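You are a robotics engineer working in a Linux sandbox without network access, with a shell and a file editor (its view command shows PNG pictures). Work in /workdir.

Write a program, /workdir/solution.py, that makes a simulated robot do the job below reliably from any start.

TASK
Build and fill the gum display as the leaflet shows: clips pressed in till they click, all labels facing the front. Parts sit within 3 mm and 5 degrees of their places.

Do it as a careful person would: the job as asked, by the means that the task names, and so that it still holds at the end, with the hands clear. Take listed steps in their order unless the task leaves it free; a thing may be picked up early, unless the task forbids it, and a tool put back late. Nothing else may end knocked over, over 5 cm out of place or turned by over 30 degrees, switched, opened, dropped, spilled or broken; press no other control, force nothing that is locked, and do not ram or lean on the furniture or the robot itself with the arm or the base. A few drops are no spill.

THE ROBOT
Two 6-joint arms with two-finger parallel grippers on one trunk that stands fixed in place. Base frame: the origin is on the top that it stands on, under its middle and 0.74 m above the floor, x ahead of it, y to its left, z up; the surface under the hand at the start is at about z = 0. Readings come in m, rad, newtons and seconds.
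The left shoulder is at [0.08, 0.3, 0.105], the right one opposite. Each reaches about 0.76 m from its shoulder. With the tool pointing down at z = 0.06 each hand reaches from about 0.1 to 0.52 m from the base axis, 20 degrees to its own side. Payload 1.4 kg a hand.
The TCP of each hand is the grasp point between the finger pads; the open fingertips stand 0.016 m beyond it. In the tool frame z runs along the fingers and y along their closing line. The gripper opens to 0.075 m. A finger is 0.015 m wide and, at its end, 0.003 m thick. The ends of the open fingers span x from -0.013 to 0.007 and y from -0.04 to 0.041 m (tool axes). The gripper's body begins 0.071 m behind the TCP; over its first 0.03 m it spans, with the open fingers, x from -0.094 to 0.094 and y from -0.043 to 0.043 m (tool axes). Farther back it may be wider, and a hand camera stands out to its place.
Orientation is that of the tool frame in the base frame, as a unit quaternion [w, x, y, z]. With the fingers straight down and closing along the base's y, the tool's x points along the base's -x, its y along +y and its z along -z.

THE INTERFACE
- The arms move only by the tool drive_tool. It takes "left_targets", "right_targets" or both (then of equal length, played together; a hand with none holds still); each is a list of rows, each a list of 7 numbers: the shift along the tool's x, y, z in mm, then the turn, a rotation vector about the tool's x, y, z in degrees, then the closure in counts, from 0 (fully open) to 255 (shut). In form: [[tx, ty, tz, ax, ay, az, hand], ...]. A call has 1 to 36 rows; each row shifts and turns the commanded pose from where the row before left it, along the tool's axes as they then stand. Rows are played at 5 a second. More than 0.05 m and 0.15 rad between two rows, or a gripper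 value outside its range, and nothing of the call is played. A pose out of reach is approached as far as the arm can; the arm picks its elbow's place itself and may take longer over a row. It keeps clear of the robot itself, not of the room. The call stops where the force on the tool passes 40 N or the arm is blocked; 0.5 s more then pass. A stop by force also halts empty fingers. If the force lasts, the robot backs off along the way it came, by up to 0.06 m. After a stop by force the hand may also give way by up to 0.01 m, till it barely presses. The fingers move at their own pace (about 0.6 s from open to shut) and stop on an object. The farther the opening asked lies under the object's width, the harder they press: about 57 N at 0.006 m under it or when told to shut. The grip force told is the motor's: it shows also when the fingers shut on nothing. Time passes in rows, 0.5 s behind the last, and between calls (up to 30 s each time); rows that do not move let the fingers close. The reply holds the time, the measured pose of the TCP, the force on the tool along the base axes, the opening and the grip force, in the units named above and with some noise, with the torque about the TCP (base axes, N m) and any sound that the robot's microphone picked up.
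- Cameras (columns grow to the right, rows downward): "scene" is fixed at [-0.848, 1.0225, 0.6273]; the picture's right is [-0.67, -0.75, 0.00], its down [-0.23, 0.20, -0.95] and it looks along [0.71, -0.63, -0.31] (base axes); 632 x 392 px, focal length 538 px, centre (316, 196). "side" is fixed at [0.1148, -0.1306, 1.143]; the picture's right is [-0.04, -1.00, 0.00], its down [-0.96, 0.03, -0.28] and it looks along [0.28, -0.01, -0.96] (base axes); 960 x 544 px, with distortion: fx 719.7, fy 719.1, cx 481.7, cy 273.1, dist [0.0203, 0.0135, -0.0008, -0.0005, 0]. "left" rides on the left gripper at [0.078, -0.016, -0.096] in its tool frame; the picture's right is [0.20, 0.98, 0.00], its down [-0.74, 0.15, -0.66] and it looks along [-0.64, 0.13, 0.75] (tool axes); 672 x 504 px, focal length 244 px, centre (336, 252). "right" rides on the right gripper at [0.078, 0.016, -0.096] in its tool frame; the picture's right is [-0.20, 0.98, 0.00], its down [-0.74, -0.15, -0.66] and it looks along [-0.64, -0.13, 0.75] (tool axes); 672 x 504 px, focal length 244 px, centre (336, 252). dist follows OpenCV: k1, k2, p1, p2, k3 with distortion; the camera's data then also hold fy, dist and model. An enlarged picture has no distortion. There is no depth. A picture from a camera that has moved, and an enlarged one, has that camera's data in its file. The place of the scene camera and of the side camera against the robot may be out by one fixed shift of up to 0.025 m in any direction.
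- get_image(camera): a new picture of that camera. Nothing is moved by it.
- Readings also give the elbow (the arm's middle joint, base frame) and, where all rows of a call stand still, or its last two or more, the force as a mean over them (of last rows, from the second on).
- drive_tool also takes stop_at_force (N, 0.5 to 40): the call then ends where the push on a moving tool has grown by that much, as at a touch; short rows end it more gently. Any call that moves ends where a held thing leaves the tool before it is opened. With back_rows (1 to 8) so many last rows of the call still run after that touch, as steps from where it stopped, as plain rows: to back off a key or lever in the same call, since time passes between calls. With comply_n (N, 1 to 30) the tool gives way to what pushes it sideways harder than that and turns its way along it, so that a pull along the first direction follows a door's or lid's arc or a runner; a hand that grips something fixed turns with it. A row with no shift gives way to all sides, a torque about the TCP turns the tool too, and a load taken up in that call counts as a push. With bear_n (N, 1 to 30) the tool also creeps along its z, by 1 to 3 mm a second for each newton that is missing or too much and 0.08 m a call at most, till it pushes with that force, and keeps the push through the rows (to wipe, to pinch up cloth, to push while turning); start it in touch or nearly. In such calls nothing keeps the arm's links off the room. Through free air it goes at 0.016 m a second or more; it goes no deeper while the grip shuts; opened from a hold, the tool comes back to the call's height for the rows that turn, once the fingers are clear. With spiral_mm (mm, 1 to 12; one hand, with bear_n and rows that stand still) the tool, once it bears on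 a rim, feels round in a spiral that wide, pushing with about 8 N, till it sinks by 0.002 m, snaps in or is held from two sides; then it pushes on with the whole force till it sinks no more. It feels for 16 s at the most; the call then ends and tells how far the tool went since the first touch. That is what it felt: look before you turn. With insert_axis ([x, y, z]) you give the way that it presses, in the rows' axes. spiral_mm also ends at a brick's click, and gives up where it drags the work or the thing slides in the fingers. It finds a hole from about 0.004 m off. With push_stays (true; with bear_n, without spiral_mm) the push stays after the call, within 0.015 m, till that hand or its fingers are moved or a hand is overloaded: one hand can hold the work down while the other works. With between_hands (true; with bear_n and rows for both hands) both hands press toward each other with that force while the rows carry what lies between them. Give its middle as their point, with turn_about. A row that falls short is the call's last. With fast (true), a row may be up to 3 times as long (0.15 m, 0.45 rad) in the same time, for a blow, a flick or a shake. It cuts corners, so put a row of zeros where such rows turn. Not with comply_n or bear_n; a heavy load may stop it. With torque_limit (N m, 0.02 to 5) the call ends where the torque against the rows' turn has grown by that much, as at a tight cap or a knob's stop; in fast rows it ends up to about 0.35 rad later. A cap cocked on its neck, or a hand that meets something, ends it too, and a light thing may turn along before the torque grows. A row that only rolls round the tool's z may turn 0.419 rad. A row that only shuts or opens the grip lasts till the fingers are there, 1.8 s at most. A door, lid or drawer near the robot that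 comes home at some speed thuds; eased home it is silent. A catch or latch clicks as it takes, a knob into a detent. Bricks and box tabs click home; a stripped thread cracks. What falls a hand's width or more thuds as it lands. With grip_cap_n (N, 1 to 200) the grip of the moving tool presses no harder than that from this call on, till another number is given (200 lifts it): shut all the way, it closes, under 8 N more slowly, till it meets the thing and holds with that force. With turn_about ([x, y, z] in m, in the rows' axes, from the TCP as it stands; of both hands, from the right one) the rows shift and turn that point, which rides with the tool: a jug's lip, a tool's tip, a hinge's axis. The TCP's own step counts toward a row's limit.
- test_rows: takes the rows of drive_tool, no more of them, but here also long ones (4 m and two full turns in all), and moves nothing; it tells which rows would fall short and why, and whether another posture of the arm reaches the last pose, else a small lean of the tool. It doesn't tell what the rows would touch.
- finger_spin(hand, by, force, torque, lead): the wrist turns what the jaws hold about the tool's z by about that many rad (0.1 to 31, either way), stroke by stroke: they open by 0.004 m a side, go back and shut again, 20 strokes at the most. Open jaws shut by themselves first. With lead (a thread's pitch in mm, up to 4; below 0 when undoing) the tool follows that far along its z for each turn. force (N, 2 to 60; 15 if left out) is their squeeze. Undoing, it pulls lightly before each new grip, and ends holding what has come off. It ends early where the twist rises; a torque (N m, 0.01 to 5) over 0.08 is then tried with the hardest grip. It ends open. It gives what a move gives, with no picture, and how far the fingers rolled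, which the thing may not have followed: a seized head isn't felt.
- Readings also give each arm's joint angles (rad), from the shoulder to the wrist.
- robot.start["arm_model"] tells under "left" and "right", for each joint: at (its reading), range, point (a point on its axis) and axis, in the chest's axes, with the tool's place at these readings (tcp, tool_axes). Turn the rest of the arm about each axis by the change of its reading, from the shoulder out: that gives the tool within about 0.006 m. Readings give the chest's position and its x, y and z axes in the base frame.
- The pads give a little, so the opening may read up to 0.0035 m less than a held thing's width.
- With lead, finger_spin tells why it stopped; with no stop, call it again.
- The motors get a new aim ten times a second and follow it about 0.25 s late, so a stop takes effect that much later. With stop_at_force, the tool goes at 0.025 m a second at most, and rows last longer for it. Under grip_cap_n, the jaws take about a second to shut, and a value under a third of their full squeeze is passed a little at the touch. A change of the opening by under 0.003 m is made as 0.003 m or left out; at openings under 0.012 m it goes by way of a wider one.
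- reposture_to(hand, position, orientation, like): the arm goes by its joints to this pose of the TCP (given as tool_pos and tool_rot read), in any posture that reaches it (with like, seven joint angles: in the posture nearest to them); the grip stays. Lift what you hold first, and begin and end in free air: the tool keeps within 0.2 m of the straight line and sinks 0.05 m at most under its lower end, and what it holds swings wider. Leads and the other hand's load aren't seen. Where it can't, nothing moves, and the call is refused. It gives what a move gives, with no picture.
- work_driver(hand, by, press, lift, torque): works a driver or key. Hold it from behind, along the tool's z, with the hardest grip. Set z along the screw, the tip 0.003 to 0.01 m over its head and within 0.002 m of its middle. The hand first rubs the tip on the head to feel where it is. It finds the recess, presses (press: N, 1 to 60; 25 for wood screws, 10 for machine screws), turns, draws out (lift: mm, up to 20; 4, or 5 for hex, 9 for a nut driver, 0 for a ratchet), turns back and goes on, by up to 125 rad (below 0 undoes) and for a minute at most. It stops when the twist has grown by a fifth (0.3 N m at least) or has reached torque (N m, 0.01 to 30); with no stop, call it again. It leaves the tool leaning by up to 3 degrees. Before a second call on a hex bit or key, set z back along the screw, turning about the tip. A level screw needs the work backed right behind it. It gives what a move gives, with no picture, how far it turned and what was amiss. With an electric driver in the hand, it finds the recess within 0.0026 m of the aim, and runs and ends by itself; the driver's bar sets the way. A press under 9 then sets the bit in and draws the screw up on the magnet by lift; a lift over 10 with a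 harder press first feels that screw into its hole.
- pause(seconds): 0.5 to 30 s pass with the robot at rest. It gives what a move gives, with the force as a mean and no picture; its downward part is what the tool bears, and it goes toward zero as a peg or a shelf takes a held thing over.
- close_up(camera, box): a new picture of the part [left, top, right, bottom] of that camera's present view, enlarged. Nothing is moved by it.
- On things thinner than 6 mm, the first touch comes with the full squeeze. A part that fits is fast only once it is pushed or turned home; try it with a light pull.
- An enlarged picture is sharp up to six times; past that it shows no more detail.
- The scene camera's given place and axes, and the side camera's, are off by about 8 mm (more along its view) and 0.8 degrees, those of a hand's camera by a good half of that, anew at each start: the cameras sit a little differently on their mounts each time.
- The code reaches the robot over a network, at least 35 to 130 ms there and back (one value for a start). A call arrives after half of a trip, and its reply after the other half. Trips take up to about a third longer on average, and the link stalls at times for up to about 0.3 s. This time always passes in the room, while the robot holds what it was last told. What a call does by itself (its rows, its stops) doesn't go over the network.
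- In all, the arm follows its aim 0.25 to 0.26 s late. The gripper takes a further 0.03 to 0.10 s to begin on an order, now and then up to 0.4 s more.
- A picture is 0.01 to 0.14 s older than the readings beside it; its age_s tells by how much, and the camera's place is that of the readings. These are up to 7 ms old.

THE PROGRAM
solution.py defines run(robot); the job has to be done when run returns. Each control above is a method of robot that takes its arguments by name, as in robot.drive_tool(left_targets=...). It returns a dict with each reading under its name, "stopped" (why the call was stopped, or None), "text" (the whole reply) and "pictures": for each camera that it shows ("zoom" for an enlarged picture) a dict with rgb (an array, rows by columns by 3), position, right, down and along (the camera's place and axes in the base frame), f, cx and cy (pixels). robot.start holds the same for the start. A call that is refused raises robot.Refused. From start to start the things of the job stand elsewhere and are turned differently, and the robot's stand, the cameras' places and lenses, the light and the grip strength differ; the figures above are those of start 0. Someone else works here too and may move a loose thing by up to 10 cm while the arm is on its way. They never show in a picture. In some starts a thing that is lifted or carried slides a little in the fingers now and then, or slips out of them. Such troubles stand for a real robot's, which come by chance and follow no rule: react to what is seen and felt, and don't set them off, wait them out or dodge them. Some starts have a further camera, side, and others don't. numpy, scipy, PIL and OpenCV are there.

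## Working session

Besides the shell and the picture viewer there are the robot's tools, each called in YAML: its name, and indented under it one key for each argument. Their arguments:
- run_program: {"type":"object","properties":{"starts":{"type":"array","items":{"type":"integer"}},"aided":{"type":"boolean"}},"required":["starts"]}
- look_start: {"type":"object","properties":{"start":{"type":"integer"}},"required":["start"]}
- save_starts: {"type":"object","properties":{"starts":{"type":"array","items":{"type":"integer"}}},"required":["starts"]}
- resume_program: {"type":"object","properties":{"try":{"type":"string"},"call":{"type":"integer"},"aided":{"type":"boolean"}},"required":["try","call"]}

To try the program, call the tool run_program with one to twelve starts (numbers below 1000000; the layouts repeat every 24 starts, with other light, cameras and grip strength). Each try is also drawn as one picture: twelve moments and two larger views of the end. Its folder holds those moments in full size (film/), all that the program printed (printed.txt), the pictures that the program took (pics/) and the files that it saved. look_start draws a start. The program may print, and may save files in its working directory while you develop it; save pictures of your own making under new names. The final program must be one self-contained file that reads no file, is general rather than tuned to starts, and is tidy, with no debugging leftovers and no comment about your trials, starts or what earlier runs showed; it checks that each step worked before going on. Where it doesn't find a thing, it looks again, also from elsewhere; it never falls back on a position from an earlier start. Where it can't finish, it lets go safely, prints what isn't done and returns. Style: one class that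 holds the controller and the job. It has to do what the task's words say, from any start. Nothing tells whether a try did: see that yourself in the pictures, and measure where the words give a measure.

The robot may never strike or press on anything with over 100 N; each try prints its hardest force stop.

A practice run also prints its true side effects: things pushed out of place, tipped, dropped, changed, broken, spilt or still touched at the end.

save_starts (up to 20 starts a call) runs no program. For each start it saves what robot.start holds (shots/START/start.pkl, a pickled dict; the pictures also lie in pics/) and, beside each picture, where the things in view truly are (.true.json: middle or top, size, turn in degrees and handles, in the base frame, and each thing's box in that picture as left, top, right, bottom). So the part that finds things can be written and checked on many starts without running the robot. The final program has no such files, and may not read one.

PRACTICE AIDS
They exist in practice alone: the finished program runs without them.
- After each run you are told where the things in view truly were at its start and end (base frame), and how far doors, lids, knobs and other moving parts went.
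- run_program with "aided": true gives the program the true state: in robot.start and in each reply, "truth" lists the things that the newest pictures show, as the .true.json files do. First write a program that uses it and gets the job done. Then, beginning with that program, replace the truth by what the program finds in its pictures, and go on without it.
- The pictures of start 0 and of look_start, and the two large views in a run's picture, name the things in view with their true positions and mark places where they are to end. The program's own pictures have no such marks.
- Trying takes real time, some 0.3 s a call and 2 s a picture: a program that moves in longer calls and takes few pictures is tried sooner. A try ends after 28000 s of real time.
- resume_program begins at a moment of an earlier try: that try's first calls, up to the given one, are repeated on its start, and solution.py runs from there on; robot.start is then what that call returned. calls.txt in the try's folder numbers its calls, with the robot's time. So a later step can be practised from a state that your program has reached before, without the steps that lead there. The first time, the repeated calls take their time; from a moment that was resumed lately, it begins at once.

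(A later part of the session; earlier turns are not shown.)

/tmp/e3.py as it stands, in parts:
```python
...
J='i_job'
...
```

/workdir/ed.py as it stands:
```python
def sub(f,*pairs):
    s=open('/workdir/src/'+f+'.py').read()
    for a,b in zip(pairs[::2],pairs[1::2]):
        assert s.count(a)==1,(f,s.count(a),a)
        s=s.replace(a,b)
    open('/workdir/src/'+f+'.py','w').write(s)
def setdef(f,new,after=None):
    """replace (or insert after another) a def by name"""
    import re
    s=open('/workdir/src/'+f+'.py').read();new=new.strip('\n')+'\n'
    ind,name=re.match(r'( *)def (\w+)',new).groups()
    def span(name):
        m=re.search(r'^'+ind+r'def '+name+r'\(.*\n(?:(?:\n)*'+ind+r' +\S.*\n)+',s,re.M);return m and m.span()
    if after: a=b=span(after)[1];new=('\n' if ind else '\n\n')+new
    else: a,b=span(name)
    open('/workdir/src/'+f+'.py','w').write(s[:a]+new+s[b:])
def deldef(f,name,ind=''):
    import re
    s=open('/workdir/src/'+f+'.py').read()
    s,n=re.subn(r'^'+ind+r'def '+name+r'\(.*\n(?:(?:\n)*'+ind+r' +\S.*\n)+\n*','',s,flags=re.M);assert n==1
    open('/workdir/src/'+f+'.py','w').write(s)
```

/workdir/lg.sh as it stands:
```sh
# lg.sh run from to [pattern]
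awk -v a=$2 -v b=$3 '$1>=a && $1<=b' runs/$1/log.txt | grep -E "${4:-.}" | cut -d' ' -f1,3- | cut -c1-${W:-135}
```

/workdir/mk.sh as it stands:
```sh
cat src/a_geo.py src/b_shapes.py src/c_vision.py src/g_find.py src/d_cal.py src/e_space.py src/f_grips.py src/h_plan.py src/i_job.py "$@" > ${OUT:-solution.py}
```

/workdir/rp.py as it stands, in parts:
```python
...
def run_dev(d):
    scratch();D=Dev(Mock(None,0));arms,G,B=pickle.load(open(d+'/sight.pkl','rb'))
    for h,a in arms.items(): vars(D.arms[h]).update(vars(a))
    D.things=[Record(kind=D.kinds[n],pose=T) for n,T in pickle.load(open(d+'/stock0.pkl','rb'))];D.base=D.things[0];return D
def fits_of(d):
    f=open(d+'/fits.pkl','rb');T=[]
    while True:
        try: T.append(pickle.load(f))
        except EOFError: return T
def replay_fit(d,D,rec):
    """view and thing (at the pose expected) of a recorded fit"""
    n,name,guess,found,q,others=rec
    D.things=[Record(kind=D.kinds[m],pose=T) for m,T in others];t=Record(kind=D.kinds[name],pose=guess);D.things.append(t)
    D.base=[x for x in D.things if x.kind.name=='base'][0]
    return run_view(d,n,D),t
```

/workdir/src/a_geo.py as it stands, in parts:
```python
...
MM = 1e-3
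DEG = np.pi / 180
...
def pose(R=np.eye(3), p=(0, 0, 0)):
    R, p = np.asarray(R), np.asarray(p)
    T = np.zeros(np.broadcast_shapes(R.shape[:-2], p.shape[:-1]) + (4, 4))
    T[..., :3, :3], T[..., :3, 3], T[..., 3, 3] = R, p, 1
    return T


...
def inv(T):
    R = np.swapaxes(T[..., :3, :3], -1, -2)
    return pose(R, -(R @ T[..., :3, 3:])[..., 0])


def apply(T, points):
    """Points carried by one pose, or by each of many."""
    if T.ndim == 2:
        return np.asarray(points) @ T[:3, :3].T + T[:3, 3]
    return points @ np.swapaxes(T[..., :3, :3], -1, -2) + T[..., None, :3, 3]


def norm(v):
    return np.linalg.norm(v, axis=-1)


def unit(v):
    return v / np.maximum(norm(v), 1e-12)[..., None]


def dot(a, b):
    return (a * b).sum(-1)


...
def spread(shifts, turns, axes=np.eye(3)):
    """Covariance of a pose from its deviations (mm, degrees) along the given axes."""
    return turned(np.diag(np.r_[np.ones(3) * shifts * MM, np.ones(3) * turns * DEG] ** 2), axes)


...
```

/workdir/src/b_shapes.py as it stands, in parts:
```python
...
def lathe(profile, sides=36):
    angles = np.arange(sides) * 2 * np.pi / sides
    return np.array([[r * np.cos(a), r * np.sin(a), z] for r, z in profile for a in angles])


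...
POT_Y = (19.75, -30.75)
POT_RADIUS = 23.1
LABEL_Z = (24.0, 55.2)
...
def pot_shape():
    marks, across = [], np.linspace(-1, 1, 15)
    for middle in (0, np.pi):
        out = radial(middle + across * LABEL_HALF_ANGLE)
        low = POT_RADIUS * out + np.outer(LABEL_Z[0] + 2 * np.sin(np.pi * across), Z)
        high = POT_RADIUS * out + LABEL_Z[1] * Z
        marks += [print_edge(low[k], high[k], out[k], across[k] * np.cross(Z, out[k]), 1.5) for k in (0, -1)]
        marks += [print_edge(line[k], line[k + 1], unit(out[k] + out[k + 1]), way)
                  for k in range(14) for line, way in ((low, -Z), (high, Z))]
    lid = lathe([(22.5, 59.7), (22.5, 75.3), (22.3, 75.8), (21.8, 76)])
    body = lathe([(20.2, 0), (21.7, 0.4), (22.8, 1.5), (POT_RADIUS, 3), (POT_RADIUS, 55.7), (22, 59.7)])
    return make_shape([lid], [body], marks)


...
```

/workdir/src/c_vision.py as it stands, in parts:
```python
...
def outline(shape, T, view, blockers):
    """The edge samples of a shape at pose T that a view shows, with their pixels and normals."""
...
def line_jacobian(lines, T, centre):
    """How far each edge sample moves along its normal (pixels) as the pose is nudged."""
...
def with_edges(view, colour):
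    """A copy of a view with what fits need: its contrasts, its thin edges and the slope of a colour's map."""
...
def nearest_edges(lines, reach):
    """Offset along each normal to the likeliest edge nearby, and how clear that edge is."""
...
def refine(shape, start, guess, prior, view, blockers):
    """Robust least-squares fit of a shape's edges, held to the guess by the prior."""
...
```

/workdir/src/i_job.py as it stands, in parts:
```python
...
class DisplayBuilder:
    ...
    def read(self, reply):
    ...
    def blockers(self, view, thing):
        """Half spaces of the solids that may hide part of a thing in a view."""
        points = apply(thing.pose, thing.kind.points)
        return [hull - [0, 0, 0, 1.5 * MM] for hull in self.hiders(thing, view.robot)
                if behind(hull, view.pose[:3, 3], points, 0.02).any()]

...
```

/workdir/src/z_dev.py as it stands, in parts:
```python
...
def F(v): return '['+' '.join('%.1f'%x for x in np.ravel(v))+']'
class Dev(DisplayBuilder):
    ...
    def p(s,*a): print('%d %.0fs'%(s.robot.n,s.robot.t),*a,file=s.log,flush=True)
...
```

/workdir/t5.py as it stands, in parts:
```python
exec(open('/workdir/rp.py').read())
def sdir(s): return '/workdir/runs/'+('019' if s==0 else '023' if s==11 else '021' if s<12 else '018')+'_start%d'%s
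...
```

```bash
cd /workdir && cat > t8.py <<'E'
exec(open('/workdir/rp.py').read())
for d in sorted(glob.glob('/workdir/runs/023_*')):
    D=run_dev(d);N=[int(l.split()[0]) for l in open(d+'/log.txt') if 'CHECK mint' in l];Fs={r[0]:r for r in fits_of(d)}
    for n in N:
        out=[]
        for rec in Fs[n-1],Fs[n]:
            v,t=replay_fit(d,D,rec);k=t.kind;B=D.blockers(v,t);v=with_edges(v,'dark' if k.name=='base' else k.colour)
            out.append(refine(k.shape,rec[3],rec[3],spread(8,4),v,B))
        rel=inv(out[1].pose)@out[0].pose;eye=apply(inv(out[1].pose),v.pose[:3,3])-rel[:3,3]
        print(d[-7:],F((apply(rel,.038*Z)-[-.066,.01975 if rel[1,3]>0 else -.03075,.052])*1e3),'tilt',F(rel[:2,2]/DEG),'sdz %.1f'%(6*out[0].covariance[2,2]*1e6)**.5,'eye',(eye*1e3).round())
E
python t8.py
```

```text
_start0 [0.4 -1.4 -0.8] tilt [-0.1 -0.2] sdz 1.2 eye [-268. -165.  296.]
_start0 [-0.4 -1.3 0.4] tilt [0.0 -0.2] sdz 1.3 eye [-162. -134.  264.]
_start1 [0.9 -1.6 -1.2] tilt [-0.2 -0.4] sdz 0.4 eye [ -81. -111.  152.]
_start1 [-1.6 0.2 -1.0] tilt [-0.6 0.2] sdz 0.7 eye [ 140. -109.  234.]
start10 [-1.2 -0.1 -1.8] tilt [0.5 -0.0] sdz 0.5 eye [-103.  -42.  181.]
start10 [-1.1 -0.6 -1.5] tilt [0.0 0.0] sdz 0.8 eye [-244.   20.  247.]
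start11 [-2.3 0.3 -1.7] tilt [0.3 0.0] sdz 0.5 eye [  59. -106.  189.]
start11 [0.3 -0.9 -1.5] tilt [0.3 -0.2] sdz 0.4 eye [  71. -129.  160.]
start11 [0.3 0.1 -2.0] tilt [0.0 0.5] sdz 1.0 eye [-226.   95.  328.]
start18 [0.7 -1.0 -1.6] tilt [0.2 0.2] sdz 0.5 eye [  10. -113.  188.]
start18 [0.3 -0.2 -2.2] tilt [-0.4 -0.0] sdz 1.0 eye [-324.   19.  288.]
_start2 [-1.7 -0.1 -1.2] tilt [-0.1 -0.1] sdz 1.3 eye [ -83. -197.  294.]
_start2 [-0.8 -0.6 -1.7] tilt [0.2 -0.4] sdz 0.6 eye [ 28.  77. 206.]
_start3 [0.5 -1.0 -1.6] tilt [-0.2 0.0] sdz 1.2 eye [-117. -170.  297.]
_start3 [1.0 -1.5 -1.2] tilt [-0.0 -0.1] sdz 0.4 eye [ -15. -128.  150.]
_start4 [-0.6 -0.2 -1.7] tilt [-0.0 0.2] sdz 0.4 eye [-64. -85. 177.]
_start4 [1.1 -0.8 -1.4] tilt [-0.1 -1.1] sdz 0.5 eye [-15. 108. 177.]
_start5 [-1.6 -0.6 -0.9] tilt [-0.1 0.3] sdz 0.9 eye [-35. 187. 251.]
_start5 [-1.3 1.5 -1.4] tilt [0.3 -0.2] sdz 0.6 eye [  0.  70. 206.]
_start7 [0.0 -0.1 -1.7] tilt [0.0 0.1] sdz 0.5 eye [ -44. -102.  184.]
_start7 [0.9 -2.7 -1.1] tilt [-0.0 -0.2] sdz 0.4 eye [ -19. -137.  156.]
_start7 [0.3 -1.6 -1.1] tilt [-0.0 -0.3] sdz 0.4 eye [ -17. -136.  155.]
_start8 [0.3 0.3 -1.7] tilt [0.1 0.1] sdz 0.5 eye [-73. -89. 180.]
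```

```bash
cd /workdir && cat > t9.py <<'E'
exec(open('/workdir/rp.py').read())
names='r_body r_lid r_top z_top z_lidlow z_shoulder z_labhi z_lablo r_bottom'.split();A=np.zeros((9,9));b=np.zeros(9)
for d in sorted(glob.glob('/workdir/runs/023_*')):
    D=run_dev(d);N=[int(l.split()[0]) for l in open(d+'/log.txt') if 'CHECK mint' in l];Fs={r[0]:r for r in fits_of(d)}
    for n,rec in Fs.items():
        if 'pot' not in rec[1] or rec[4]<.75: continue
        v,t=replay_fit(d,D,rec);k=t.kind;B=D.blockers(v,t);v=with_edges(v,k.colour);T=refine(k.shape,rec[3],rec[3],spread(8,4),v,B).pose
        P=np.linalg.inv(spread(20,10));g=np.zeros(6)
        if n+1 in N:
            v2,t2=replay_fit(d,D,Fs[n+1]);Bs=refine(t2.kind.shape,Fs[n+1][3],Fs[n+1][3],spread(8,4),with_edges(v2,'dark'),D.blockers(v2,t2)).pose
            g[2]=.014-(inv(Bs)@T)[2,3];P[2,2]=1/(.1*MM)**2
        L=outline(k.shape,T,v,B);J=line_jacobian(L,T,k.shape.centre);off,cl=nearest_edges(L,3);p=L.points*1e3;z=p[:,2]
        Jr=dot(J[:,:3],unit(p*[1,1,0])@T[:3,:3].T)*MM;Jz=J[:,:3]@T[:3,2]*MM
        G=np.c_[Jr*(z<57),Jr*(z>57),Jr*(z>75),Jz*(z>75),Jz*(abs(z-59.7)<.1),Jz*(abs(z-55.7)<.05),Jz*(abs(z-55.2)<.05),Jz*(abs(z-24)<2.1),Jr*(z<3.1)]
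        sc=np.maximum(.8,.3*MM*norm(J[:,:3]));w=cl/(1+(off/sc)**2)/sc**2
        H=np.linalg.inv(J.T@(J*w[:,None])+P);C=G.T@(J*w[:,None])
        A+=G.T@(G*w[:,None])-C@H@C.T;b+=G.T@(w*off)-C@H@(J.T@(w*off)+P@g)
A+=np.eye(9)/.3**2;x=np.linalg.solve(A,b)
for n,u,s in zip(names,x,np.sqrt(np.diag(np.linalg.inv(A)))): print(n,'%.2f +-%.2f'%(u,s*2.5),end='; ')
E
python t9.py; python - <<'E'
import cv2
a=cv2.imread('/workdir/runs/023_start5/fit_0162_pot.jpg');b=cv2.imread('/workdir/runs/023_start5/fit_0150_pot.jpg')
import numpy as np
cv2.imwrite('/tmp/m.png',cv2.resize(np.hstack([a[60:450,180:500],b[50:470,180:500][:390]]),None,fx=1.9,fy=1.9,interpolation=cv2.INTER_CUBIC))
E
```

```text
r_body -0.12 +-0.02; r_lid -0.20 +-0.02; r_top -0.08 +-0.03; z_top -0.43 +-0.08; z_lidlow -0.45 +-0.09; z_shoulder -0.63 +-0.30; z_labhi -0.11 +-0.09; z_lablo 0.04 +-0.08; r_bottom -0.16 +-0.03; 
```

View /tmp/m.png

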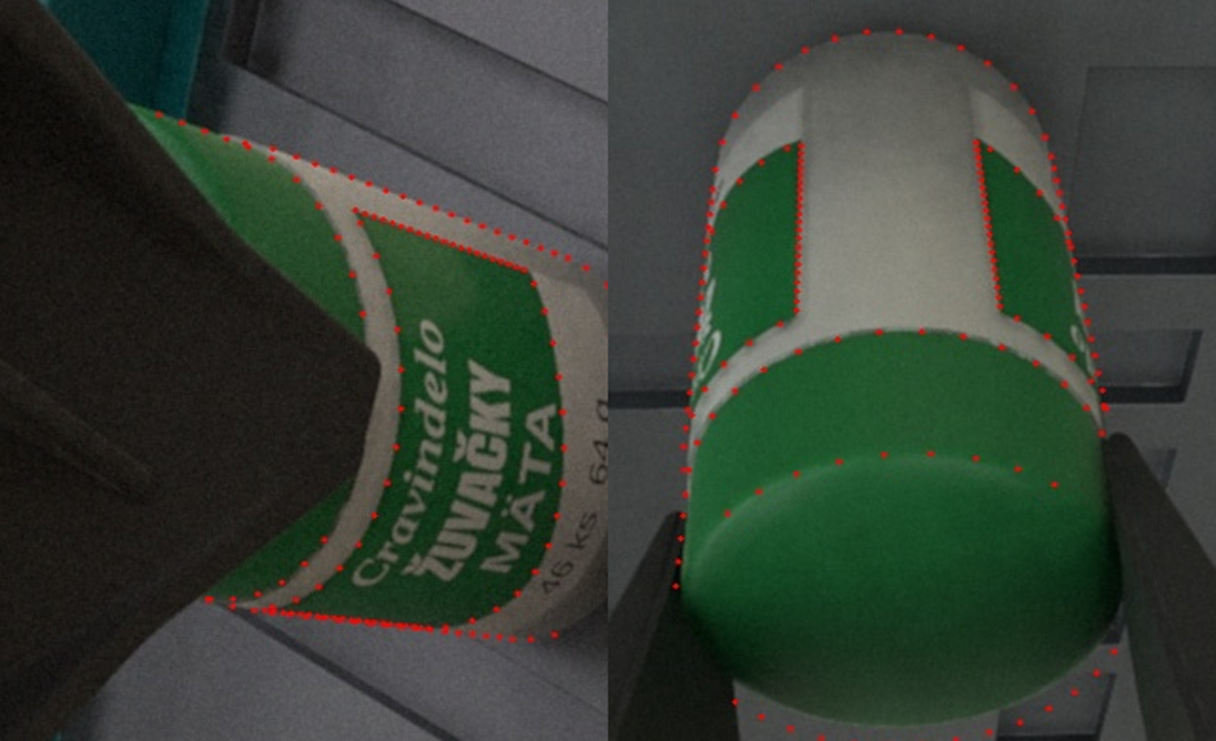

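```bash
cd /workdir && python - <<'E'
from ed import *
sub('b_shapes','POT_RADIUS = 23.1','POT_RADIUS = 23.0',
'lathe([(22.5, 59.7), (22.5, 75.3), (22.3, 75.8), (21.8, 76)])','lathe([(22.3, 59.3), (22.3, 74.5), (22.1, 75.25), (21.55, 75.8), (20.8, 76)])',
'lathe([(20.2, 0), (21.7, 0.4), (22.8, 1.5), (POT_RADIUS, 3), (POT_RADIUS, 55.7), (22, 59.7)])','lathe([(19.6, 0), (21.3, 0.45), (22.55, 1.7), (POT_RADIUS, 3.4), (POT_RADIUS, 55.4), (21.8, 59.3)])')
E
sed -i 's/59\.7/59.3/;s/55\.7/55.4/;s/z>75/z>74.4/g' t9.py; python t9.py; echo; python t8.py | awk '{print $4}' | tr '\n' ' '
```

```text
r_body 0.05 +-0.02; r_lid 0.02 +-0.03; r_top -0.05 +-0.04; z_top -0.22 +-0.09; z_lidlow -0.22 +-0.11; z_shoulder -0.43 +-0.27; z_labhi -0.19 +-0.12; z_lablo -0.20 +-0.10; r_bottom 0.02 +-0.06; 
1.4] 2.1] -0.3] 0.2] -0.5] -0.0] -0.3] -0.5] 0.8] -0.3] 0.4] 0.6] -0.0] 0.3] -0.4] -0.4] -0.2] 0.8] 0.0] -0.3] -0.3] -0.4] -0.4] 
```

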